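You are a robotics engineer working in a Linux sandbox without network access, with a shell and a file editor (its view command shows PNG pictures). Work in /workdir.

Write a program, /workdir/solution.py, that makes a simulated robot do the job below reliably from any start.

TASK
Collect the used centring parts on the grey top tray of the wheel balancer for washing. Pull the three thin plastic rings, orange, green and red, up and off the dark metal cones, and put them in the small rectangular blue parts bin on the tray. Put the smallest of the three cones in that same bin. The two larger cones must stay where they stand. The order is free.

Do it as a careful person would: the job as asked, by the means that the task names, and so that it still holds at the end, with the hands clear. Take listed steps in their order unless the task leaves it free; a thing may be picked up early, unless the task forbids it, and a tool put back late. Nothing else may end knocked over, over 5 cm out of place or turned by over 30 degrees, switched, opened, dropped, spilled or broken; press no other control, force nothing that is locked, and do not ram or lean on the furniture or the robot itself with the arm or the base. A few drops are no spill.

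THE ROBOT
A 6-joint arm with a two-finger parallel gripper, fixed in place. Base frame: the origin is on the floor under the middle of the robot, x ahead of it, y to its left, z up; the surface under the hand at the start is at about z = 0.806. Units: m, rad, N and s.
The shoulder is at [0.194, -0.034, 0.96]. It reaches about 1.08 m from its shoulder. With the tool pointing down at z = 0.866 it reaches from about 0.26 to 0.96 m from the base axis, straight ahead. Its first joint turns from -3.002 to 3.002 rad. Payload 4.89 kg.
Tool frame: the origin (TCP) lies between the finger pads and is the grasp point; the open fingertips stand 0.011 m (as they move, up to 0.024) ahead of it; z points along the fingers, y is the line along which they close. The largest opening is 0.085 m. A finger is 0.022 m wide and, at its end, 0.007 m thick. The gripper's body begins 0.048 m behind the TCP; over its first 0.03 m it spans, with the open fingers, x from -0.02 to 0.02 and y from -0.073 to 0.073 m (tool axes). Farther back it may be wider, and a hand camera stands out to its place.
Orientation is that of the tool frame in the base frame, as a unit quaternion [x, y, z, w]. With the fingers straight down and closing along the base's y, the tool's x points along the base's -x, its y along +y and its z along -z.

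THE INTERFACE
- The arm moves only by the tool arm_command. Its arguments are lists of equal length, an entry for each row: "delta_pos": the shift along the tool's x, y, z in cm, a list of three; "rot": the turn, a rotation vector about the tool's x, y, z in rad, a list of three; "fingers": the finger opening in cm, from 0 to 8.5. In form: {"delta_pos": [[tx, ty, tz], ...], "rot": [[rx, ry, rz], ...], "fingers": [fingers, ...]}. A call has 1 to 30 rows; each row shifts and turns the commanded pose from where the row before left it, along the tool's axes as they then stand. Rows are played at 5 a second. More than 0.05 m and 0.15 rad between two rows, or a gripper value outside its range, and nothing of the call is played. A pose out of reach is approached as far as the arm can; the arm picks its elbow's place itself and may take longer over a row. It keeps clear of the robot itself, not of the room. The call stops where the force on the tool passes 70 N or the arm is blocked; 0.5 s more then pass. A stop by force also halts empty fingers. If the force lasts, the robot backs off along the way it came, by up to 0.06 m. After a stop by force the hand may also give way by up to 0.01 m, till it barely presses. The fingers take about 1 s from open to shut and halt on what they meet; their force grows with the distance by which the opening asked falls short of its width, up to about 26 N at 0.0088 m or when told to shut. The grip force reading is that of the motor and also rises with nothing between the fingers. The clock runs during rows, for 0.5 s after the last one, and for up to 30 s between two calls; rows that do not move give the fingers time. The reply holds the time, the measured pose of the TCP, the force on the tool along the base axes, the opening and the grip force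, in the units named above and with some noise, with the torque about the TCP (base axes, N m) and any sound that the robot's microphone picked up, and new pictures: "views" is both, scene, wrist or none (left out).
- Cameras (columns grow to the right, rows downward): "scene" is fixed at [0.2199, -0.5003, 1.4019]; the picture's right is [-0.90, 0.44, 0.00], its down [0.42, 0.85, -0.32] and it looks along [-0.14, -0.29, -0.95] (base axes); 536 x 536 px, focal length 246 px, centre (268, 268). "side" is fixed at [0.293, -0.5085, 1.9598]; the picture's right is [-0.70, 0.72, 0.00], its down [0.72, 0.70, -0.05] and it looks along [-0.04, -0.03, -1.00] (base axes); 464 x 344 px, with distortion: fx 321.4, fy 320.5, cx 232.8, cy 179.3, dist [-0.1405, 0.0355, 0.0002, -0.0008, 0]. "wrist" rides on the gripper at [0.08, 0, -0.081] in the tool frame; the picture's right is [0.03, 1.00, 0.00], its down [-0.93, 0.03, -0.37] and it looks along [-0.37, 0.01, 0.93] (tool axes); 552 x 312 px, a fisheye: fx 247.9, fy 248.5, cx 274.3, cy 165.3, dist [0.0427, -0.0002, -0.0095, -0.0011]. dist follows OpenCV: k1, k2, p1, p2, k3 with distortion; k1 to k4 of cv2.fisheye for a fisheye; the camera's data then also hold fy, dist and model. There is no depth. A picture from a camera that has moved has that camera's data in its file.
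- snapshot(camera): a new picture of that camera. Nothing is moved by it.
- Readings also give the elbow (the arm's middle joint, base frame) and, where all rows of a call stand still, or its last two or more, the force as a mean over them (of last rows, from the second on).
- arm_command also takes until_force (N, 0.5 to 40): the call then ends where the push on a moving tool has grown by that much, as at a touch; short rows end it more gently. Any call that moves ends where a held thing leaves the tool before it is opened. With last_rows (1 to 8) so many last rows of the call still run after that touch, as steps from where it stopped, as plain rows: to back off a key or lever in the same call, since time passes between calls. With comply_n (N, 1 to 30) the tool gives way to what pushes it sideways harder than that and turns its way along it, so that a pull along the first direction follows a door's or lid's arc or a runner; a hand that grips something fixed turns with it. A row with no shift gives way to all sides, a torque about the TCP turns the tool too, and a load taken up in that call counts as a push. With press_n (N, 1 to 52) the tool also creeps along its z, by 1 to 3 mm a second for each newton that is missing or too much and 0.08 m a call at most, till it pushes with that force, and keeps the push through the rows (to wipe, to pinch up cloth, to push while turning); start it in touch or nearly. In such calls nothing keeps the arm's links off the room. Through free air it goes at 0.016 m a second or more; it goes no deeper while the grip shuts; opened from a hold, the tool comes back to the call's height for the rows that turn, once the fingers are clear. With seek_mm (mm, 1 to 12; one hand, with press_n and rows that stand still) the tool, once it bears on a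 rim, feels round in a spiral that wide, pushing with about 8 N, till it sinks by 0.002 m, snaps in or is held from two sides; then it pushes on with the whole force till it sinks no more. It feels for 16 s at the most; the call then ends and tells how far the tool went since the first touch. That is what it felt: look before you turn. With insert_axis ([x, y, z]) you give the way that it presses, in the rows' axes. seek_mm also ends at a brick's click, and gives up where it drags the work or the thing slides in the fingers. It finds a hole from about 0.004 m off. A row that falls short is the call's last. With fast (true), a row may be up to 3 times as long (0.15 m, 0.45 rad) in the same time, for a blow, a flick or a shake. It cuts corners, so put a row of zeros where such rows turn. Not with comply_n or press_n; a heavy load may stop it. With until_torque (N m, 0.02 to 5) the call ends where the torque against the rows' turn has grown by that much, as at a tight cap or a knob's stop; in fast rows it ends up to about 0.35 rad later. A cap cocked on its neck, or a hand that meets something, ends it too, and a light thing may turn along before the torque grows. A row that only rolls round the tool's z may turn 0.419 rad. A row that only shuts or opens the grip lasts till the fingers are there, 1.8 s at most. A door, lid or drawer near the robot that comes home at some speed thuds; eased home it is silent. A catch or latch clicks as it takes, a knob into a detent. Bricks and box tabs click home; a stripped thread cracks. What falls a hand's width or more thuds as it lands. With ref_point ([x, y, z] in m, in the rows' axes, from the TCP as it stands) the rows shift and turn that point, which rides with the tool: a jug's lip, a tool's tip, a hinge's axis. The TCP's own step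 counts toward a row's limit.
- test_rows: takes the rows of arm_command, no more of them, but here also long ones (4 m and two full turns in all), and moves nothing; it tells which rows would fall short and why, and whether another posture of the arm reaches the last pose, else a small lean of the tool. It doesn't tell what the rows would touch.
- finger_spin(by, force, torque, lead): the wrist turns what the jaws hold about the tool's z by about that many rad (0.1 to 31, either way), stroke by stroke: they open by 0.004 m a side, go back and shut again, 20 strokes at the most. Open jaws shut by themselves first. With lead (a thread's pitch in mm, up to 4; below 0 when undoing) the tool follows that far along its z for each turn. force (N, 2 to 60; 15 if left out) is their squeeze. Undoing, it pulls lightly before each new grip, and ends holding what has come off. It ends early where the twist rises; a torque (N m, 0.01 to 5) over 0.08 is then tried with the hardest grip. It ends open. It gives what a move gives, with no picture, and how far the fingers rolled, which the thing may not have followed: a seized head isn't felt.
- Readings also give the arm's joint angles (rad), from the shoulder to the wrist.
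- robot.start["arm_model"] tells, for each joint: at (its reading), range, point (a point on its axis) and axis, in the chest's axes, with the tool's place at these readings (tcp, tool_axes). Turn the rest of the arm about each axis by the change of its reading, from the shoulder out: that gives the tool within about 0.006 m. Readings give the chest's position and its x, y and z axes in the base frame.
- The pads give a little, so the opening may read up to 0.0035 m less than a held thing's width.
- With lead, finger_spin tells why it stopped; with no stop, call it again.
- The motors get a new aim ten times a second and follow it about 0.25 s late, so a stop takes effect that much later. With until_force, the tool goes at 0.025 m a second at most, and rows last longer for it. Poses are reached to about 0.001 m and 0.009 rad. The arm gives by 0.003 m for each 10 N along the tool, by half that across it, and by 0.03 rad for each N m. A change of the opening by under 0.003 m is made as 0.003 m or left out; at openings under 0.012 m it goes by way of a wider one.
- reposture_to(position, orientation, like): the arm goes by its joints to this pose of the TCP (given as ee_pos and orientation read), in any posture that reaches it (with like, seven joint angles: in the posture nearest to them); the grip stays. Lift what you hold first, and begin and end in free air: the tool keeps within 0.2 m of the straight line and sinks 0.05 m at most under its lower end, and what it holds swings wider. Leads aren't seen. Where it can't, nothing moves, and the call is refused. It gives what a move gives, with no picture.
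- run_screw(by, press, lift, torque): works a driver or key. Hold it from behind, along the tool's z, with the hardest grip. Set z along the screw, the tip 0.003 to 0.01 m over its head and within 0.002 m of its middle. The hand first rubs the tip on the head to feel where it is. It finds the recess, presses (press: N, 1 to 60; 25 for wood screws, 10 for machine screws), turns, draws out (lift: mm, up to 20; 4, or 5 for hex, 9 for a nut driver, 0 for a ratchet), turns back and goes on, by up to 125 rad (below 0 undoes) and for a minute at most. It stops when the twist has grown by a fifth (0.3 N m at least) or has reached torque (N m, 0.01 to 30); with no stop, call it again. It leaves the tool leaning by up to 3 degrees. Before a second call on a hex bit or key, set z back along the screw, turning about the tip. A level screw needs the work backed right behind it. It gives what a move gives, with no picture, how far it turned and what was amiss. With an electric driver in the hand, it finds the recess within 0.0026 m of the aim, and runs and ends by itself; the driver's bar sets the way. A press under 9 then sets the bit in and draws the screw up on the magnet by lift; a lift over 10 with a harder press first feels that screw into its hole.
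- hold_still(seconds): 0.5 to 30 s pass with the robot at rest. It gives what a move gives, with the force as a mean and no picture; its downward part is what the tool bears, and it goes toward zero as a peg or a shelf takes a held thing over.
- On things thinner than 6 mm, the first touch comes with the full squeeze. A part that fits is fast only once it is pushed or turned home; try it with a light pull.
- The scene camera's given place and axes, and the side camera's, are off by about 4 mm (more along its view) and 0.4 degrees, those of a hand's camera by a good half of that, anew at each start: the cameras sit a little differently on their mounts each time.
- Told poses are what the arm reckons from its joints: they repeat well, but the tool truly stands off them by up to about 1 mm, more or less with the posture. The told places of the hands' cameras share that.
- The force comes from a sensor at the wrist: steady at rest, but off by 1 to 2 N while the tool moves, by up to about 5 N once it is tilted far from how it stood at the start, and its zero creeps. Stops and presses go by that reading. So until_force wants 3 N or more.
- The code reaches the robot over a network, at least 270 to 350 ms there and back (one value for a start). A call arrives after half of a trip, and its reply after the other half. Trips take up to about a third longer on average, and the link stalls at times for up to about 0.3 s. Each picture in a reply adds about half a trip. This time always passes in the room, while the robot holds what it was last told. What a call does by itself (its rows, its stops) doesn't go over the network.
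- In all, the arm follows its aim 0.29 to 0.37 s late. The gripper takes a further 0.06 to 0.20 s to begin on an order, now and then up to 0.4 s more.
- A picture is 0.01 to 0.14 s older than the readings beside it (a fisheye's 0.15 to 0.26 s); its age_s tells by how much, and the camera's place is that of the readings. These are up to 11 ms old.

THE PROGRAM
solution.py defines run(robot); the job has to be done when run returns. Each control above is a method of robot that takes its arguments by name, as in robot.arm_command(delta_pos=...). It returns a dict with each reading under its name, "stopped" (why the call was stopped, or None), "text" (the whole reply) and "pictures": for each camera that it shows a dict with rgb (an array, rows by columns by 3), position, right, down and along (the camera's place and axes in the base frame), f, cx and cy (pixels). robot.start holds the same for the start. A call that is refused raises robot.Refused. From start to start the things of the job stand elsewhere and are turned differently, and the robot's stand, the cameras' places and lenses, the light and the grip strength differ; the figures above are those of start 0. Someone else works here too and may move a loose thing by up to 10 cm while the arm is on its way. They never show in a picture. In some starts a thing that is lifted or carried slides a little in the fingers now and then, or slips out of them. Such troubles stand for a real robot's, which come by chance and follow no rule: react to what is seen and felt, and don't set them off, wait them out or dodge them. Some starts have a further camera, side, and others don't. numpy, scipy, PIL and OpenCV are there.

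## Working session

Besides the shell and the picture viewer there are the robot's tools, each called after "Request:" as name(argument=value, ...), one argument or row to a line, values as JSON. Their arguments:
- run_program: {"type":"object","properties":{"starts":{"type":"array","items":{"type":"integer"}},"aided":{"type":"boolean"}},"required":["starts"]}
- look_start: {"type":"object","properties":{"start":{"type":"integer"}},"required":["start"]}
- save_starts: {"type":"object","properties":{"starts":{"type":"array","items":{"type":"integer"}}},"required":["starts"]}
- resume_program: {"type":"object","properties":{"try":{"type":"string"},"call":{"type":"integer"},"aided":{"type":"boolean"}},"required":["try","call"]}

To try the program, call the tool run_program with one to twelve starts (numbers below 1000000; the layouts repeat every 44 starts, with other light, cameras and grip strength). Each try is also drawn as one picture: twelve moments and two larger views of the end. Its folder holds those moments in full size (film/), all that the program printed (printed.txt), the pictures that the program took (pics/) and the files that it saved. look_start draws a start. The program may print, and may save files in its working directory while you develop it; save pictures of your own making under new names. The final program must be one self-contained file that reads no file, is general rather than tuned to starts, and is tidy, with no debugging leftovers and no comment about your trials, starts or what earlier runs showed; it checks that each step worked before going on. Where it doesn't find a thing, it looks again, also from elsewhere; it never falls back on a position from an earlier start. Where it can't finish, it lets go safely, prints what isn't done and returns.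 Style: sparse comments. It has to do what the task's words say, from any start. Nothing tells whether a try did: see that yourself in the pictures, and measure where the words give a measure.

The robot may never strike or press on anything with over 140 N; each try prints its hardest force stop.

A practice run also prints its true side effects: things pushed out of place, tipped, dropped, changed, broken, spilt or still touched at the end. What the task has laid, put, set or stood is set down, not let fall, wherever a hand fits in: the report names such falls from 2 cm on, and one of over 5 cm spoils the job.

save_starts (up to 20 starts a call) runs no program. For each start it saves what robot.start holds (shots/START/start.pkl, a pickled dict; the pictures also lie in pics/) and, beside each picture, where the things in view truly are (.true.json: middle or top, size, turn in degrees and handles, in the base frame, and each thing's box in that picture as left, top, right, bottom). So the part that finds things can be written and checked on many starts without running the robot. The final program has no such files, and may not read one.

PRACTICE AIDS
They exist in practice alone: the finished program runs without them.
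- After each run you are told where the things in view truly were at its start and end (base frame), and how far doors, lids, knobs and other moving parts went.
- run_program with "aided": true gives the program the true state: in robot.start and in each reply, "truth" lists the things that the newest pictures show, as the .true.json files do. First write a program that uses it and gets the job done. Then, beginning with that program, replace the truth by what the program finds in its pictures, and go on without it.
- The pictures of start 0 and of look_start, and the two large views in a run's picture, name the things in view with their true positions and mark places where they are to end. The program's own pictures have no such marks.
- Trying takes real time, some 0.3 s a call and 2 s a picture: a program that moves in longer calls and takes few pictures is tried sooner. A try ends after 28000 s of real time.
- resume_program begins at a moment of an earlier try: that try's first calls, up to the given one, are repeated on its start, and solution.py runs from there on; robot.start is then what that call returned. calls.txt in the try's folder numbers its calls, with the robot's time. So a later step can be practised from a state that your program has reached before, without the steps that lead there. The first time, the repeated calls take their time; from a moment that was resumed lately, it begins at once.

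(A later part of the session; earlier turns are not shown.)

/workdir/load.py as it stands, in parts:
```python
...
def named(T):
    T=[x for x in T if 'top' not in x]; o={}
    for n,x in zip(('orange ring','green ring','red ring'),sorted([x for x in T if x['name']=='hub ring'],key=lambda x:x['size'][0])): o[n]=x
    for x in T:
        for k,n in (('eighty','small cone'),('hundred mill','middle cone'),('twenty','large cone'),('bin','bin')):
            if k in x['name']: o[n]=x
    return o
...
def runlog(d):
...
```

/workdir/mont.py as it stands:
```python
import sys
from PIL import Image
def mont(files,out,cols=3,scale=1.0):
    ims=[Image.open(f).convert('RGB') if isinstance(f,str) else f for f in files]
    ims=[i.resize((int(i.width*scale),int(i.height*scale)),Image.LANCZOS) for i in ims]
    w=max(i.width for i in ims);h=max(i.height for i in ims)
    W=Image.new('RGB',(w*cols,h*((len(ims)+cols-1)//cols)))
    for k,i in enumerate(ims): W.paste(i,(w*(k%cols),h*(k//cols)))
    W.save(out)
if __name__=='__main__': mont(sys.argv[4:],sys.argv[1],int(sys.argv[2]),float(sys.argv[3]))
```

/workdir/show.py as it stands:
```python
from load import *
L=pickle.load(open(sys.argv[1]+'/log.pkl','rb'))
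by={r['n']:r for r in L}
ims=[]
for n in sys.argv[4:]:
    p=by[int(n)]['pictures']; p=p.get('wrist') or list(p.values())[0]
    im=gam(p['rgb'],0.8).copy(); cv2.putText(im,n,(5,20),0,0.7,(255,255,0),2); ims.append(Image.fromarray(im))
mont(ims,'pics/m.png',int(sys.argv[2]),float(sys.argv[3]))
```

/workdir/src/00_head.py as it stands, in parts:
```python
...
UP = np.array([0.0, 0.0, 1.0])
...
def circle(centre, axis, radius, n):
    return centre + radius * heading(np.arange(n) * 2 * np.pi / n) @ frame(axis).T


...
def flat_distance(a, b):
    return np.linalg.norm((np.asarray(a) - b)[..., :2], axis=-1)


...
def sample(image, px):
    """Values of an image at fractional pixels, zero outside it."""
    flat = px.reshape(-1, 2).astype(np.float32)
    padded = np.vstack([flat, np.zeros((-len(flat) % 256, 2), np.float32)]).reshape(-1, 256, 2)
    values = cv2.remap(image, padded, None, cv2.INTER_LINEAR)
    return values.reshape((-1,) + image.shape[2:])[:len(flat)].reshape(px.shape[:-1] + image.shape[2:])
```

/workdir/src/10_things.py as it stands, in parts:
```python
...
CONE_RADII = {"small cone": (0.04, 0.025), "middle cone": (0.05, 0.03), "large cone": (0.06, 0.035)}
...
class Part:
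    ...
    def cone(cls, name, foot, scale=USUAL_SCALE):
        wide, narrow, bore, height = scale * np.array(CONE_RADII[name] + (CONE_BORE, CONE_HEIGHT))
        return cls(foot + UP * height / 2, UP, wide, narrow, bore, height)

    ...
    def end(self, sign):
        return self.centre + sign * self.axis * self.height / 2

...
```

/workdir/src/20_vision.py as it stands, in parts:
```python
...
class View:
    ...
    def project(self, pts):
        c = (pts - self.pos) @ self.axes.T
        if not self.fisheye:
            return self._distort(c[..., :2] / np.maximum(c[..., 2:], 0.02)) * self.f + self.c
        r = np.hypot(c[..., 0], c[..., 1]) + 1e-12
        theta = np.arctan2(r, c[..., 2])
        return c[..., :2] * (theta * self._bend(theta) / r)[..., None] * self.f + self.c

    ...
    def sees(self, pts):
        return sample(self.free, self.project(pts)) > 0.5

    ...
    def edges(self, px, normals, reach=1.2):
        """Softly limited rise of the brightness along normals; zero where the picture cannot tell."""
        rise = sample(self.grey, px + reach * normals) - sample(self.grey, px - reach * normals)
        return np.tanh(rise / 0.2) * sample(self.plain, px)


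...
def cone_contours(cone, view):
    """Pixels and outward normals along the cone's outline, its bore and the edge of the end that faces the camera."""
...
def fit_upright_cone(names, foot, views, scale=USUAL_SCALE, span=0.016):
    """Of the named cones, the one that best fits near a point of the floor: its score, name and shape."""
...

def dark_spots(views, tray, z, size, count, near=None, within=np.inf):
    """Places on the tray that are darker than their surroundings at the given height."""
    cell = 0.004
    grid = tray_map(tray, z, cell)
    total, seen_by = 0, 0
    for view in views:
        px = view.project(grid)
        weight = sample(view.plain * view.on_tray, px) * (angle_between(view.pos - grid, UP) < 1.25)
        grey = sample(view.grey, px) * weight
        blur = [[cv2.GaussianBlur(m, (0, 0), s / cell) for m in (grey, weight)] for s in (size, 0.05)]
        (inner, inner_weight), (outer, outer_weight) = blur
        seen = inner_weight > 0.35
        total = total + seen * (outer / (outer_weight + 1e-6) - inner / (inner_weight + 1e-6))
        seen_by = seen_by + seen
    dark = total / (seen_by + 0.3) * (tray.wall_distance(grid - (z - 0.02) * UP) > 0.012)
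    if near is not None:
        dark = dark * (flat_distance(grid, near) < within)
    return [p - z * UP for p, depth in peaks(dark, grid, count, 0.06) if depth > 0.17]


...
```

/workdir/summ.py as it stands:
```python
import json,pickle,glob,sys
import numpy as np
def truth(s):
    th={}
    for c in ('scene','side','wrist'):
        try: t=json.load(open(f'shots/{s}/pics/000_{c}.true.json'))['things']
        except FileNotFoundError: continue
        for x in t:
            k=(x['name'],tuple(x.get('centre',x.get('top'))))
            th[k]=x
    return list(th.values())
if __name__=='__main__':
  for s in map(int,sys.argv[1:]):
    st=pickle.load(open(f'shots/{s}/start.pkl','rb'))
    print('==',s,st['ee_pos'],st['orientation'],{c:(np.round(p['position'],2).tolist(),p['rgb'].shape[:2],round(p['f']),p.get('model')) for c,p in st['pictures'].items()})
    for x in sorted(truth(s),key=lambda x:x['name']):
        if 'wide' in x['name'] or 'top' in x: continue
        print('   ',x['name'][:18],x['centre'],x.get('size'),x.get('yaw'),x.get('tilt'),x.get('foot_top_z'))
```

```bash
cd /workdir && cat > tr.py <<'E'
import sys,re
for d in sys.argv[1:]:
    print('=====',d)
    for l in open(d+'/trace.txt'):
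        l=l.strip()
        if ' see_ring ' in l or ' survey ' in l or 'still_there  -> True' in l or 'set_down  -> True' in l or 'the force on the tool changed' in l: continue
        if ' grip ' in l: continue
        m=re.search(r'update_bin.*True.*ERR \[([^\]]*)\]',l)
        if m and max(abs(float(x)) for x in m.group(1).split())<2: continue
        l=re.sub(r'\(0\.\ds\)','',l); l=re.sub(r'Pose\(\[[^\]]*\] ','(',l); l=re.sub(r'size \[.*?\]','',l); l=re.sub(r'Tray\(.*','',l)
        if 'locate' in l: l=re.sub(r'Part\(\[[^\]]*\] ','(',l)
        if 'neighbours' in l: l=re.sub(r'Bin\(.*?\)','',l); l=re.sub(r'Part\(\[[^\]]*\] ','(',l)
        l=re.sub(r'Part\(\[([^\]]*)\]',lambda m:'('+' '.join('%.0f'%(1e3*float(x)) for x in m.group(1).split(',')),l)
        l=re.sub(r' +',' ',l).replace(' -> ',' ').replace('[ ','[')
        print(l[:150], end='\n' if 'in_bin' in l or 'calibrate' in l or 'pick' in l else ' ')
    print()
E
python3 tr.py runs/010_start{1,2,3}
```

```text
===== runs/010_start1
#2 locate [green ring] [(t59 r36.2) [V1 V2]] ERR [6.8 -1.1 -3.5] tilt 60  #7 feel False off [-0. 0.2 34. ]  #9 touch_floor 0.8190  #9 calibrate [] None (array([0.224, -2.047, 0.479, -1.706, 0.423, -0.848]), 
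#14 locate [orange ring] [(t56 r30.0) [V13 V14]] ERR [-1.8 -0. -4.1] tilt 56  #14 neighbours [(t0 r48.4) (t0 r38.7) ]  #14 grasp Grasp((l44) o28 held (-2 23 20 t10 r30.0) c0.56)  #17 feel True off [-0. -0. 0.2]  #20 pick True w 0.0130 F [0.45 -0.76 0.84] 
#20 release Release((l6) fall 7)  #21 view_with_load V21 (2 23 20 t13 r30.1) w 0.0130 ERR [-1.8 -2.1 -0.8] tilt 16  #21 update_bin [[V21]] True Bin([0.802 -0.536 0.819] y-49 s0.968) ERR [-0.2 -2. ] 0.4  #21 release Release((l6) fall 8)  #23 feel True off [0.1 -0.7 0.4]  #26 in_bin [orange ring] True (-12 -42 11 t3 r30.0)ERR [-3.3 -1.3 2.9] tilt 0 
#28 locate [green ring] [(t59 r37.0) [V27 V28]] ERR [3.8 -0. -3. ] tilt 60  #28 neighbours [(t0 r48.1) ]  #28 grasp Grasp((l49) o28 held (-2 30 20 t10 r37.0) c0.60)  #31 feel True off [-0.3 0.2 0. ]  #34 pick True w 0.0047 F [-1.23 -1.19 0.79] 
#34 release Release((l12) fall 1)  #35 view_with_load V35 (-5 27 21 t17 r37.0) w 0.0047 ERR [-3. -1.7 -2.7] tilt 3  #35 release Release((l18) fall 1)  #37 feel False off [-0. 0.5 1.6]  #40 in_bin [green ring] True (7 34 10 t4 r36.9)ERR [-3.8 -0.7 2.1] tilt 0 
#42 locate [red ring] [(t3 r38.9) [V41 V42]] ERR [3.9 -0.4 -2.6] tilt 0  #42 neighbours [(t0 r57.9) (t0 r49.1) ]  #42 grasp Grasp((l0) o28 held (0 32 21 t0 r38.9) c0.12)  #45 feel True off [0.3 -0.1 -0. ]  #48 pick True w 0.0115 F [0.61 -0.59 -0.17] 
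#48 release Release((l6) fall 4)  #50 view_with_load V50 (3 32 22 t4 r38.9) w 0.0115 ERR [-2.9 1.6 -1.7] tilt 6  #50 release Release((l6) fall 5)  #52 feel True off [-0.5 0.7 -0.3]  #55 in_bin [red ring] True (-6 -31 12 t1 r38.9)ERR [-2.4 4.8 -6. ] tilt 0 
#58 locate [small cone] [(t0 r38.7) [V56 V58]] ERR [-1.1 0.7 -0.3] tilt 0  #58 neighbours [(t0 r58.0) ]  #58 grasp Grasp((l0) o40 held (-0 26 18 t180 r38.7) c0.02)  #61 feel True off [0.4 0. 0.3]  #64 pick False w 0.0400 F [0.1 -0.6 -0.2] 
#66 locate [small cone] [(t0 r38.5) [V65 V66]] ERR [0.2 0.6 -0.4] tilt 0  #66 neighbours []  #66 grasp Grasp((l8) o40 held (0 26 18 t180 r38.5) c0.20)  #69 feel True off [0.1 -0.1 0.2]  #72 pick True w 0.0180 F [0.55 -0.33 -5.71] 
#72 release Release((l6) fall 4)  #73 view_with_load V73 (0 26 18 t180 r38.5) w 0.0180 ERR [-0.4 0. 1.7] tilt 6  #73 release Release((l6) fall 4)  #75 feel False off [-0.3 0.1 10.4]  #78 update_bin [[V78]] False Bin([0.805 -0.531 0.819] y-49 s0.968) ERR [0.3 -0.8] 0.4  #81 in_bin [small cone] True (18 -37 35 t0 r38.6)ERR [5.9 -16.1 -9.7] tilt 0 

===== runs/010_start2
#2 locate [orange ring] [(t3 r31.9) [V1 V2]] ERR [-0.4 -5. -1.1] tilt 180  #7 feel False off [0.9 -0.5 27.1]  #9 touch_floor 0.8122  #9 calibrate [] None (array([0.99 , -0.904, -0.605, -0.528, -1.767, 0.09 ]), 
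#14 locate [orange ring] [(t2 r32.0) [V13 V14]] ERR [-1. -3.2 -1.3] tilt 180  #14 neighbours [(t0 r36.6) ]  #14 grasp Grasp((l0) o28 held (0 -25 21 t0 r32.0) c0.12)  #17 feel True off [0.1 0.4 -0.2]  #20 pick True w 0.0044 F [0.32 0.07 -0.31] 
#20 release Release((l12) fall 7)  #21 view_with_load V21 (2 -24 22 t5 r32.0) w 0.0044 ERR [-1.5 -2. -0.4] tilt 168  #21 release Release((l12) fall 8)  #23 feel True off [0.3 0.6 -0.4]  #26 in_bin [orange ring] True (-11 -38 11 t1 r32.0)ERR [-3.3 -0.2 3.6] tilt 180 
#28 locate [green ring] [(t55 r38.5) [V27 V28]] ERR [-1.6 -1.9 -2.1] tilt 56  #28 neighbours [(t0 r47.5) (t0 r37.0) ]  #28 grasp Grasp((l17) o28 held (5 32 27 t40 r38.5) c1.71)  #31 feel True off [-0.2 0.2 0.5]  #34 pick True w 0.0044 F [0.44 0.22 -1.02] 
#34 release Release((l24) fall 14)  #35 view_with_load V35 (4 30 27 t40 r38.5) w 0.0044 ERR [-1.7 -5.2 -0.5] tilt 18  #35 update_bin [[V35]] False Bin([0.188 -0.922 0.812] y-8 s0.946) ERR [-1.4 0.7] -0.4  #37 update_bin [[V36 V37]] False Bin([0.188 -0.922 0.812] y-8 s0.946) ERR [-1.4 0.7] -0.4  #37 release Release((l24) fall 14)  #38 view_with_load V38 (3 29 27 t37 r38.5) w 0.0044 ERR [-1.4 -4. -0.5] tilt 18  #38 update_bin [[V38]] False Bin([0.188 -0.922 0.812] y-8 s0.946) ERR [-1.4 0.7] -0.4  #40 update_bin [[V39 V40]] False Bin([0.188 -0.922 0.812] y-8 s0.946) ERR [-1.4 0.7] -0.4  #40 release Release((l24) fall 10)  #41 view_with_load V41 (2 28 26 t35 r38.5) w 0.0044 ERR [-0.2 -2.8 0.2] tilt 18  #41 update_bin [[V41]] False Bin([0.188 -0.922 0.812] y-8 s0.946) ERR [-1.4 0.7] -0.4  #43 update_bin [[V42 V43]] False Bin([0.188 -0.922 0.812] y-8 s0.946) ERR [-1.4 0.7] -0.4  #43 release Release((l24) fall 10)  #44 view_with_load V44 (2 27 26 t36 r38.6) w 0.0044 ERR [0.1 -1.5 0.7] tilt 24  #44 release Release((l24) fall 8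)  #46 feel True off [-0.6 0.1 -0.5]  #49 in_bin [green ring] True (5 23 12 t1 r38.6)ERR [-0.3 -3.6 3.7] tilt 0 
#51 locate [red ring] [(t49 r41.3) [V50 V51]] ERR [-2.2 0.7 -2.7] tilt 50  #51 neighbours [(t0 r57.4) ]  #51 grasp Grasp((l33) o28 held (0 -35 20 t0 r41.3) c0.50)  #54 feel True off [-0.6 -0.7 0.4]  #57 pick True w 0.0156 F [-1.57 -0.12 0.81] 
#57 release Release((l12) fall 8)  #58 view_with_load V58 (3 -32 23 t18 r41.3) w 0.0156 ERR [2.9 -0. 4.4] tilt 28  #58 release Release((l6) fall 14) (1.1s) #61 feel True off [-0.4 0.6 0.7]  #64 in_bin [red ring] True (9 9 13 t1 r41.4)ERR [6.8 -4.6 -5.8] tilt 0 
#66 locate [small cone] [(t0 r37.6) [V65 V66]] ERR [-0.2 0.7 0.3] tilt 0  #66 update_bin [[V65 V66]] False Bin([0.187 -0.923 0.812] y-8 s0.946) ERR [-1.9 -0.4] -0.3  #66 neighbours [(t0 r47.5) ]  #66 grasp Grasp((l0) o40 held (0 -25 18 t180 r37.6) c0.00)  #69 feel True off [0.4 -0.3 -0. ]  #72 pick True w 0.0188 F [0.23 0.06 -5.76] 
#72 release Release((l6) fall 4)  #73 view_with_load V73 (0 -25 18 t180 r37.6) w 0.0188 ERR [-0.9 -1.4 0.4] tilt 6  #73 update_bin [[V73]] False Bin([0.187 -0.923 0.812] y-8 s0.946) ERR [-1.9 -0.4] -0.3  #75 update_bin [[V74 V75]] False Bin([0.187 -0.923 0.812] y-8 s0.946) ERR [-1.9 -0.4] -0.3  #75 release Release((l6) fall 4)  #76 view_with_load V76 (0 -25 18 t180 r37.6) w 0.0188 ERR [-0.9 -1.5 -0.4] tilt 6  #76 update_bin [[V76]] False Bin([0.187 -0.923 0.812] y-8 s0.946) ERR [-1.9 -0.4] -0.3  #78 update_bin [[V77 V78]] False Bin([0.187 -0.923 0.812] y-8 s0.946) ERR [-1.9 -0.4] -0.3  #78 release Release((l6) fall 4)  #79 view_with_load V79 (0 -25 18 t180 r37.6) w 0.0188 ERR [-0.5 -0.8 0.5] tilt 6  #79 update_bin [[V79]] False Bin([0.187 -0.923 0.812] y-8 s0.946) ERR [-1.9 -0.4] -0.3  #81 update_bin [[V80 V81]] False Bin([0.187 -0.923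 0.812] y-8 s0.946) ERR [-1.9 -0.4] -0.3  #81 release Release((l6) fall 4)  #82 view_with_load V82 (0 -25 18 t180 r37.6) w 0.0188 ERR [-0.7 -1.6 -0.4] tilt 6  #82 update_bin [[V82]] False Bin([0.187 -0.923 0.812] y-8 s0.946) ERR [-1.9 -0.4] -0.3  #84 update_bin [[V83 V84]] False Bin([0.187 -0.923 0.812] y-8 s0.946) ERR [-1.9 -0.4] -0.3  #84 release Release((l6) fall 4)  #85 view_with_load V85 (0 -25 18 t180 r37.6) w 0.0188 ERR [-0.5 -1.3 -0.1] tilt 6  #85 update_bin [[V85]] False Bin([0.187 -0.923 0.812] y-8 s0.946) ERR [-1.9 -0.4] -0.3  #87 update_bin [[V86 V87]] False Bin([0.187 -0.923 0.812] y-8 s0.946) ERR [-1.9 -0.4] -0.3  #87 release Release((l6) fall 4)  #88 view_with_load V88 (0 -25 18 t180 r37.6) w 0.0188 ERR [-1.2 -1.3 -0.3] tilt 6  #88 update_bin [[V88]] False Bin([0.187 -0.923 0.812] y-8 s0.946) ERR [-1.9 -0.4] -0.3  #90 update_bin [[V89 V90]] False Bin([0.187 -0.923 0.812] y-8 s0.946) ERR [-1.9 -0.4] -0.3  #90 release Release((l6) fall 4)  #91 view_with_load V91 (0 -25 18 t180 r37.6) w 0.0188 ERR [-0.3 -1.6 -0.1] tilt 6  #91 release Release((l0) fall 0)  #93 feel False off [-0.4 -0.8 2.4]  #95 lay_down None  #97 locate [small cone] [(t0 r37.6) [V96 V97]] ERR [0. 0.4 0.3] tilt 0  #97 update_bin [[V96 V97]] True Bin([0.187 -0.923 0.812] y-8 s0.946) ERR [-2.3 0.1] 0.1  #97 neighbours [(t0 r47.8) ]  #97 grasp Grasp((l0) o40 held (0 -25 18 t180 r37.6) c0.00)  #100 feel True off [0.5 -0.3 -0.2]  #103 pick True w 0.0184 F [0.08 0.03 -5.98] 
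#103 release Release((l6) fall 4)  #104 view_with_load V104 (0 -25 18 t180 r37.6) w 0.0184 ERR [-0.9 -1. 0.2] tilt 6  #104 update_bin [[V104]] False Bin([0.187 -0.923 0.812] y-8 s0.946) ERR [-2.3 0.1] 0.1  #106 update_bin [[V105 V106]] False Bin([0.187 -0.923 0.812] y-8 s0.946) ERR [-2.3 0.1] 0.1  #106 release Release((l6) fall 4)  #107 view_with_load V107 (0 -25 18 t180 r37.6) w 0.0184 ERR [-1.9 -1.7 0.1] tilt 6  #107 release Release((l6) fall 4)  #109 feel False off [-0.4 0.2 8.1]  #112 in_bin [small cone] True (-4 12 35 t0 r37.8)ERR [-4.5 -7. -11.2] tilt 0 

===== runs/010_start3
#2 locate [orange ring] [(t2 r30.0) [V1 V2]] ERR [-4. -4.8 2.3] tilt 180  #7 feel False off [-0.1 0.4 19.8]  #9 touch_floor 0.8048  #9 calibrate [] None (array([1.334, 1.884, 4.338, 1.027, -0.791, 1.09 ]), 
#14 locate [orange ring] [(t1 r30.1) [V13 V14]] ERR [-1.4 -1.8 -0.7] tilt 180  #14 neighbours [(t0 r37.8) (t0 r47.4) ]  #14 grasp Grasp((l0) o28 held (0 -23 21 t0 r30.1) c0.13)  #17 feel True off [0.1 -0.1 0.6]  #20 pick True w 0.0038 F [0.07 -0.03 -0.27] 
#20 release Release((l12) fall 6)  #22 view_with_load V22 (4 -22 22 t3 r30.1) w 0.0038 ERR [0.1 -2.7 -0.1] tilt 167  #22 release Release((l12) fall 5)  #24 feel False off [-0.2 0.3 2.3]  #27 in_bin [orange ring] True (-14 -44 12 t0 r30.1)ERR [0.9 -1.7 -2.6] tilt 167 
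#29 locate [green ring] [(t89 r37.1) [V28 V29]] ERR [-2. 3.3 -1.6] tilt 90  #29 neighbours [(t0 r48.0) (t0 r37.1) ]  #29 grasp Grasp((l59) o28 held (-4 -30 20 t30 r37.1) c1.11)  #33 feel True off [-0.4 0.5 0.1]  #36 pick True w 0.0133 F [-1.28 -2.48 1.91] 
#36 release Release((l18) fall 8)  #37 view_with_load V37 (-1 -30 21 t31 r37.1) w 0.0133 ERR [-389.1 -392.9 76.5] tilt 90  #37 release Release((l18) fall 8)  #39 feel True off [-0.2 0.3 0.1]  #42 in_bin [green ring] True (5 34 10 t2 r37.0)ERR [2.1 1.2 1.8] tilt 0 
#44 locate [red ring] [(t1 r39.3) [V43 V44]] ERR [-0.9 -3.6 -1.1] tilt 0  #44 neighbours [(t0 r57.7) (t0 r39.0) ]  #44 grasp Grasp((l0) o28 held (0 33 21 t0 r39.3) c0.12)  #47 feel True off [0.2 0.8 -0.2]  #50 pick True w 0.0123 F [0.16 -0.17 -0.2 ] 
#50 release Release((l6) fall 4)  #51 view_with_load V51 (2 32 21 t4 r39.3) w 0.0123 ERR [0.7 -2.8 -0.7] tilt 6  #51 release Release((l6) fall 2)  #53 feel True off [0.7 0.2 0.1]  #56 in_bin [red ring] True (-6 -33 12 t2 r39.3)ERR [2. -7.7 -6.2] tilt 0 
#58 locate [small cone] [(t0 r38.0) [V57 V58]] ERR [-0.1 0.8 -0.8] tilt 0  #58 neighbours []  #58 grasp Grasp((l0) o40 held (0 25 18 t180 r38.0) c0.00)  #61 feel True off [-0.3 -0.9 -0.2]  #64 pick True w 0.0189 F [0.46 0.12 -6.43] 
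#64 release Release((l6) fall 4)  #65 view_with_load V65 (0 25 18 t180 r38.0) w 0.0189 ERR [1.8 0.4 0. ] tilt 7  #65 release Release((l6) fall 4)  #67 feel False off [0.6 0.2 4.3]  #70 in_bin [small cone] True (6 -38 35 t0 r38.7)ERR [0.3 -9.2 -1.9] tilt 20 
```

```bash
cd /workdir && grep -E "#6[1-4] " runs/010_start1/trace.txt | cut -c1-200; grep -E "#7[5-9] " runs/010_start1/trace.txt | cut -c1-200; python3 show.py runs/010_start2 3 0.8 35 66 73 27 28 58; cp pics/m.png pics/m1.png; python3 show.py runs/010_start1 3 0.8 60 78 81; python3 mont.py pics/m.png 1 1 pics/m1.png pics/m.png
```

```text
 #61 feel  -> True off [0.4 0.  0.3] (0.0s)
 #62 grip [0.0000] -> True w 0.0000 F [ 0.3  -0.3   0.76] (0.0s)
 #63 grip [0.0400] -> True w 0.0400 F [ 0.29 -0.28  0.77] (0.0s)
#64 pick  -> False w 0.0400 F [ 0.1 -0.6 -0.2] (0.1s)
   #75 STOP stopped in row 16: the force on the tool changed by as much as was asked; the commanded pose now lies on the r [0.7882, -0.5271, 0.8897] [0.7, -0.4, -4.4]
 #75 feel  -> False off [-0.3  0.1 10.4] (0.0s)
 #76 grip [0.0290] -> True w 0.0284 F [ 0.67 -0.39 -0.3 ] (0.0s)
#77 set_down  -> True  (0.0s)
 #78 update_bin [[V78]] -> False Bin([ 0.805 -0.531  0.819] y-49 s0.968) ERR [ 0.3 -0.8] 0.4 (0.1s)Traceback (most recent call last):
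  File "/workdir/show.py", line 6, in <module>
    p=by[int(n)]['pictures']; p=p.get('wrist') or list(p.values())[0]
                                                  ~~~~~~~~~~~~~~~~^^^
IndexError: list index out of range
```

View /workdir/pics/m.png

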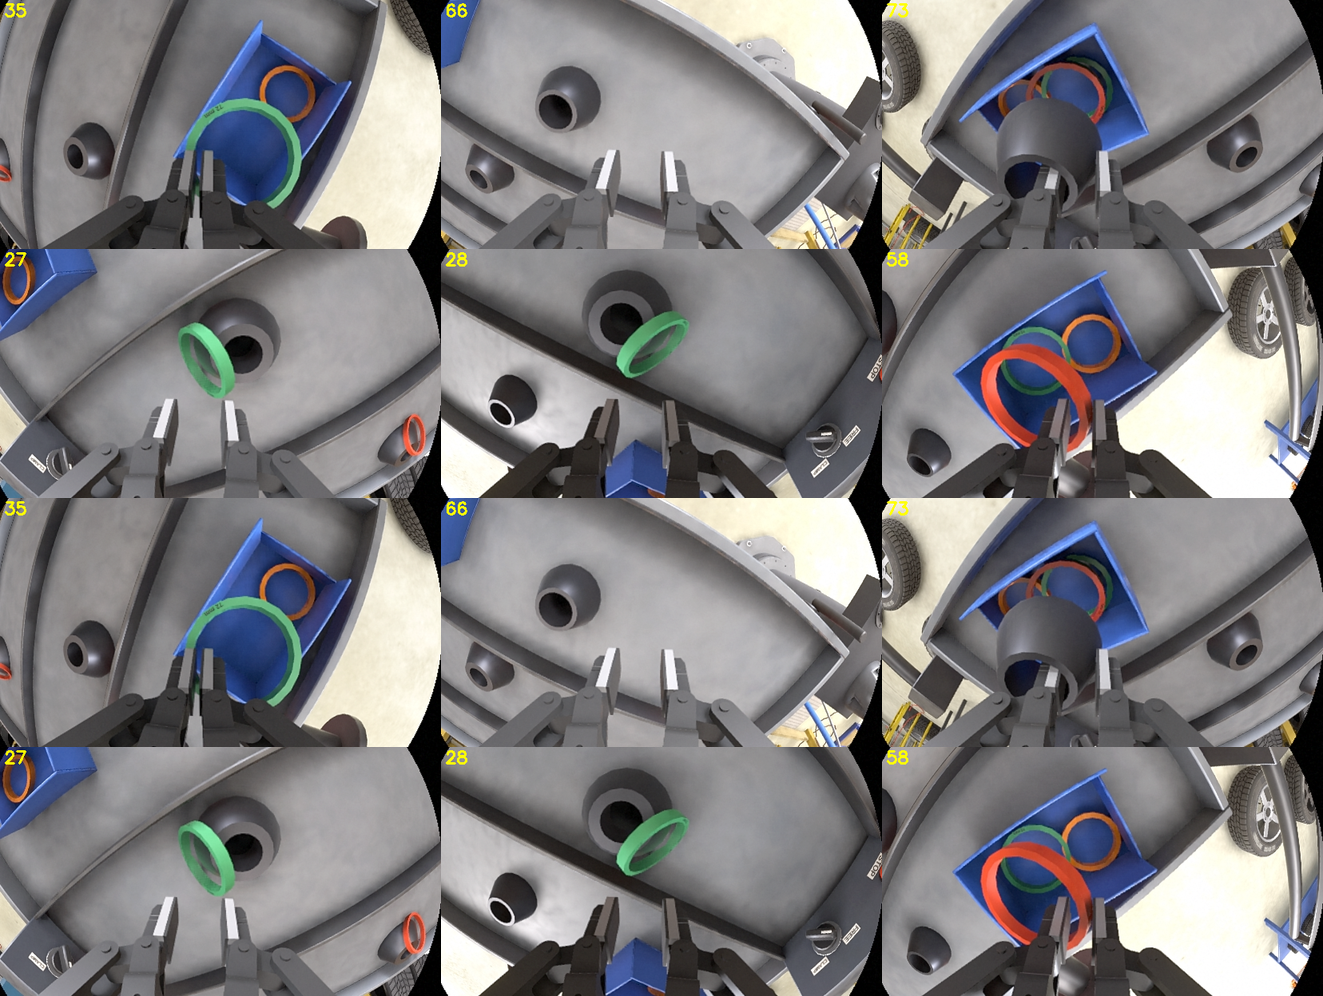

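```bash
cd /workdir && cat > hist.py <<'E'
from load import *
L=pickle.load(open(sys.argv[1]+'/log.pkl','rb')); a,b=int(sys.argv[3]),int(sys.argv[4])
for r in L:
    if a<=r['n']<=b and 'ee_pos' in r:
        print(r['n'],r['clock'],r['ee_pos'],r['width'],r['contact_force'],[(x['centre'],x['tilt'],x['yaw']) for x in r.get('truth') or [] if sys.argv[2] in x['name'] and 'centre' in x], 'PIC' if r.get('pictures') else '',(r['stopped'] or '')[:60])
E
python3 hist.py runs/010_start1 eighty 55 66; python3 hist.py runs/010_start1 eighty 73 78;  python3 hist.py runs/010_start1 bin 73 78; python3 show.py runs/010_start1 3 0.8 59 78 81
```

```text
55 188.1 [0.7245, -0.5332, 0.9829] 0.0223 [0.2, -0.3, 0.3] [([0.491, -0.8, 0.841], 0, -59.0)] PIC 
56 192.7 [0.4314, -0.763, 0.9479] 0.0277 [0.1, -0.4, 0.3] [([0.491, -0.8, 0.841], 0, -59.0)] PIC 
57 200.0 [0.3936, -0.7545, 0.9484] 0.0277 [0.4, -0.3, 0.3] [([0.491, -0.8, 0.841], 0, -59.0)]  
58 201.2 [0.3936, -0.7545, 0.9473] 0.0277 [0.5, -0.5, 0.3] [([0.491, -0.8, 0.841], 0, -59.0)] PIC 
59 204.6 [0.4724, -0.7813, 0.93] 0.0403 [0.2, 0.1, 0.5] [([0.491, -0.8, 0.841], 0, -59.0)] PIC 
60 206.4 [0.4712, -0.7814, 0.9189] 0.0403 [0.4, -0.4, 0.7] [([0.549, -0.803, 0.841], 0, -57.0)]  
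61 211.2 [0.4721, -0.7811, 0.8595] 0.0403 [0.4, -0.3, 0.7] [([0.586, -0.804, 0.841], 0, -59.0)]  
62 213.5 [0.4721, -0.7811, 0.8596] 0.0 [0.3, -0.3, 0.9] [([0.586, -0.804, 0.841], 0, -59.0)]  
63 216.1 [0.4721, -0.7811, 0.8596] 0.04 [0.4, 0.1, 0.9] [([0.586, -0.804, 0.841], 0, -59.0)]  
64 217.9 [0.4719, -0.7803, 0.8996] 0.04 [0.1, -0.6, -0.2] [([0.586, -0.804, 0.841], 0, -59.0)]  
65 220.5 [0.4296, -0.7129, 0.9483] 0.0281 [0.3, -0.7, 0.3] [([0.586, -0.804, 0.841], 0, -59.0)] PIC 
66 223.6 [0.5757, -0.6957, 0.9472] 0.0281 [-0.4, -0.7, 0.3] [([0.586, -0.804, 0.841], 0, -59.0)] PIC 
73 245.5 [0.7876, -0.525, 0.9625] 0.018 [0.4, -0.5, -5.8] [([0.782, -0.549, 0.941], 6, -107.0)] PIC 
74 247.8 [0.7886, -0.5271, 0.9614] 0.018 [0.4, 0.0, -5.6] [([0.782, -0.551, 0.94], 6, -107.0)]  
75 253.1 [0.7882, -0.5271, 0.8897] 0.018 [0.7, -0.4, -4.4] [([0.782, -0.55, 0.868], 6, -107.0)]  stopped in row 16: the force on the tool changed by as much 
76 255.4 [0.7882, -0.5271, 0.8897] 0.0284 [0.7, -0.3, 0.5] [([0.783, -0.55, 0.864], 0, -107.0)]  
77 257.6 [0.7884, -0.5273, 0.93] 0.0284 [0.1, -0.2, 0.2] [([0.783, -0.55, 0.864], 0, -107.0)]  
78 260.2 [0.8093, -0.4062, 0.9831] 0.0284 [0.6, -0.6, 0.1] [([0.783, -0.55, 0.864], 0, -107.0)] PIC 
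73 245.5 [0.7876, -0.525, 0.9625] 0.018 [0.4, -0.5, -5.8] [([0.805, -0.53, 0.856], 0, -49.0)] PIC 
74 247.8 [0.7886, -0.5271, 0.9614] 0.018 [0.4, 0.0, -5.6] [([0.805, -0.53, 0.856], 0, -49.0)]  
75 253.1 [0.7882, -0.5271, 0.8897] 0.018 [0.7, -0.4, -4.4] [([0.805, -0.53, 0.856], 0, -49.0)]  stopped in row 16: the force on the tool changed by as much 
76 255.4 [0.7882, -0.5271, 0.8897] 0.0284 [0.7, -0.3, 0.5] [([0.805, -0.53, 0.856], 0, -49.0)]  
77 257.6 [0.7884, -0.5273, 0.93] 0.0284 [0.1, -0.2, 0.2] [([0.805, -0.53, 0.856], 0, -49.0)]  
78 260.2 [0.8093, -0.4062, 0.9831] 0.0284 [0.6, -0.6, 0.1] [([0.805, -0.53, 0.856], 0, -49.0)] PIC 
```

View /workdir/pics/m.png

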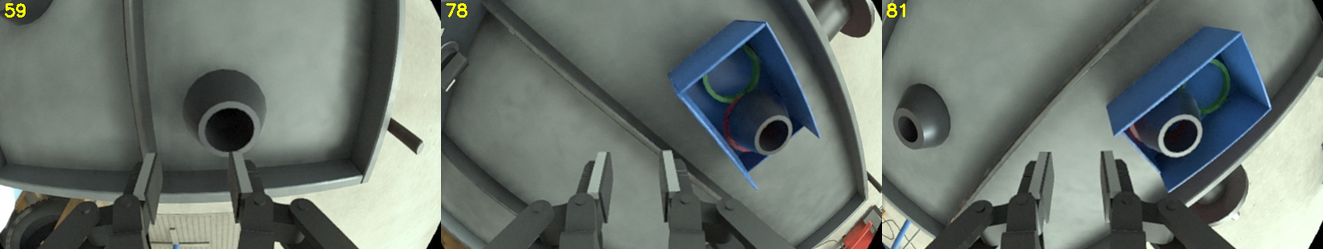

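```bash
cd /workdir && cat > t_cone.py <<'E'
from load import *
rows=[]
for d in sys.argv[1:]:
    by,V,tray,mount=runlog(d); T={}
    for n,r in by.items():
        T.update({k:v for k,v in named(r.get('truth') or []).items() if 'ring' not in k})
        if n and 'wrist' in (r.get('pictures') or {}) and r['width']>0.02:
            v=V(n); sc=T['bin']['size'][1]/0.16
            for foot in dark_spots([v],tray,0.043,0.008,4,v.pos,0.3):
                if not v.sees(foot+0.04*UP): continue
                s,name,c=fit_upright_cone(CONE_RADII,foot,[v],sc)
                px,nr,fa=cone_contours(c,v); e=v.edges(px,nr)
                tn=min(CONE_RADII,key=lambda k:flat_distance(c.centre,T[k]['centre'])); err=flat_distance(c.centre,T[tn]['centre'])
                g=lambda r,z:np.median(sample(v.grey,v.project(circle(c.end(z),UP,r,24))))
                rows.append((d[-8:],n,name==tn and err<0.006,err<0.02,s,e[0].mean(),e[1].mean(),abs(e[2]).mean(),np.mean(e[1]>0.3),g(c.radius,1)-g(0.6*c.bore,1),v.sees(c.rims).mean(),flat_distance(v.pos,c.centre),name[:3],tn[:3],1e3*err))
pickle.dump(rows,open('rows.pkl','wb'))
A=np.array([r[4:12] for r in rows if r[2]]); print(len(A)); print(np.percentile(A,[0,2,10,50],axis=0))
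A=np.array([r[4:12] for r in rows if not r[3]]); print(len(A)); print(np.percentile(A,[50,90,98,100],axis=0))
for r in rows:
    if (r[3] and not r[2]) or (not r[3] and r[4]>0.38): print(r[:2],np.round(r[4:12],2),r[12:14],round(r[14]))
E
python3 t_cone.py runs/010_start{1,2,3,4}
```

```text
84
[[0.3523 0.0772 0.3744 0.0752 0.3958 0.7941 0.525  0.0317]
 [0.4093 0.2571 0.5267 0.1222 0.5417 0.8571 0.6372 0.0369]
 [0.5609 0.4513 0.6806 0.2512 0.7146 0.9627 0.7975 0.0603]
 [0.7187 0.6405 0.9749 0.6142 1.     1.3188 1.     0.1222]]
206
[[0.2532 0.1468 0.3761 0.3365 0.4792 0.2983 1.     0.2042]
 [0.3314 0.2467 0.4568 0.491  0.6042 0.6232 1.     0.2752]
 [0.3975 0.3358 0.5198 0.568  0.6667 0.77   1.     0.3007]
 [0.4315 0.3934 0.5716 0.62   0.7708 1.8277 1.     0.3144]]
('0_start1', 41) [0.41 0.25 0.57 0.57 0.65 0.28 1.   0.26] ('sma', 'lar') 273
('0_start1', 58) [0.39 0.33 0.43 0.57 0.54 0.15 1.   0.26] ('sma', 'sma') 140
('0_start1', 66) [0.38 0.34 0.38 0.54 0.48 0.36 1.   0.24] ('sma', 'sma') 117
('0_start1', 78) [0.51 0.17 0.91 0.74 0.98 1.37 1.   0.19] ('sma', 'sma') 17
('0_start1', 79) [0.57 0.21 0.98 0.84 1.   1.55 1.   0.2 ] ('sma', 'sma') 15
('0_start1', 80) [0.53 0.25 0.88 0.68 0.96 1.4  1.   0.15] ('sma', 'sma') 11
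('0_start1', 81) [0.52 0.21 0.86 0.73 0.9  1.74 1.   0.16] ('sma', 'sma') 14
('0_start2', 13) [ 0.22  0.32  0.04  0.31  0.15 -0.56  0.7   0.13] ('mid', 'sma') 10
('0_start2', 112) [0.47 0.23 0.64 0.84 0.75 0.9  1.   0.14] ('sma', 'sma') 13
('0_start3', 4) [0.38 0.32 0.39 0.57 0.5  0.22 1.   0.21] ('sma', 'sma') 238
('0_start3', 31) [0.41 0.28 0.5  0.62 0.65 0.51 1.   0.2 ] ('sma', 'sma') 226
('0_start3', 59) [0.4  0.34 0.41 0.57 0.5  0.2  1.   0.2 ] ('sma', 'sma') 236
('0_start4', 5) [0.39 0.27 0.51 0.51 0.54 0.14 1.   0.21] ('sma', 'mid') 96
('0_start4', 25) [0.42 0.36 0.46 0.56 0.5  0.41 1.   0.29] ('sma', 'mid') 606
('0_start4', 69) [0.43 0.39 0.43 0.57 0.58 0.04 1.   0.23] ('sma', 'sma') 233
```

```bash
cd /workdir && python3 - <<'E'
s=open('src/20_vision.py').read()
s=s.replace('''def dark_spots(''','''def bore_contrast(cone, view):
    """How much darker the bore is than nearly all of the cone's top face."""
    def shade(radius, percentile):
        px = view.project(circle(cone.end(1), UP, radius, 40))
        clear = sample(view.plain, px) > 0.5
        return np.percentile(sample(view.grey, px)[clear], percentile) if clear.sum() > 10 else np.nan

    return np.nan_to_num(shade(cone.radius, 15) - shade(0.6 * cone.bore, 70))


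def dark_spots(''')
open('src/20_vision.py','w').write(s)
s=open('t_cone.py').read()
s=s.replace("np.mean(e[1]>0.3)","bore_contrast(c,v)").replace("r[4]>0.38","r[8]>0.2").replace("(r[3] and not r[2])","(r[2] and r[8]<0.5)")
open('t_cone.py','w').write(s)
E
python3 t_cone.py runs/010_start{1,2,3,4}
```

```text
84
[[0.3523 0.0772 0.3744 0.0752 0.3071 0.7941 0.525  0.0317]
 [0.4093 0.2571 0.5267 0.1222 0.4423 0.8571 0.6372 0.0369]
 [0.5609 0.4513 0.6806 0.2512 0.692  0.9627 0.7975 0.0603]
 [0.7187 0.6405 0.9749 0.6142 1.0389 1.3188 1.     0.1222]]
206
[[ 0.2532  0.1468  0.3761  0.3365 -0.1083  0.2983  1.      0.2042]
 [ 0.3314  0.2467  0.4568  0.491   0.      0.6232  1.      0.2752]
 [ 0.3975  0.3358  0.5198  0.568   0.0873  0.77    1.      0.3007]
 [ 0.4315  0.3934  0.5716  0.62    0.5673  1.8277  1.      0.3144]]
('0_start1', 13) [0.78 0.71 0.94 0.64 0.47 1.04 1.   0.15] ('mid', 'mid') 2
('0_start2', 12) [0.84 0.8  0.96 0.75 0.39 1.04 1.   0.28] ('sma', 'sma') 3
('0_start2', 14) [0.78 0.73 0.91 0.7  0.48 0.94 1.   0.2 ] ('sma', 'sma') 2
('0_start3', 70) [0.35 0.08 0.62 0.64 0.31 1.2  1.   0.13] ('sma', 'sma') 5
('0_start4', 4) [0.2  0.05 0.39 0.3  0.57 0.45 0.75 0.24] ('sma', 'sma') 86
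```

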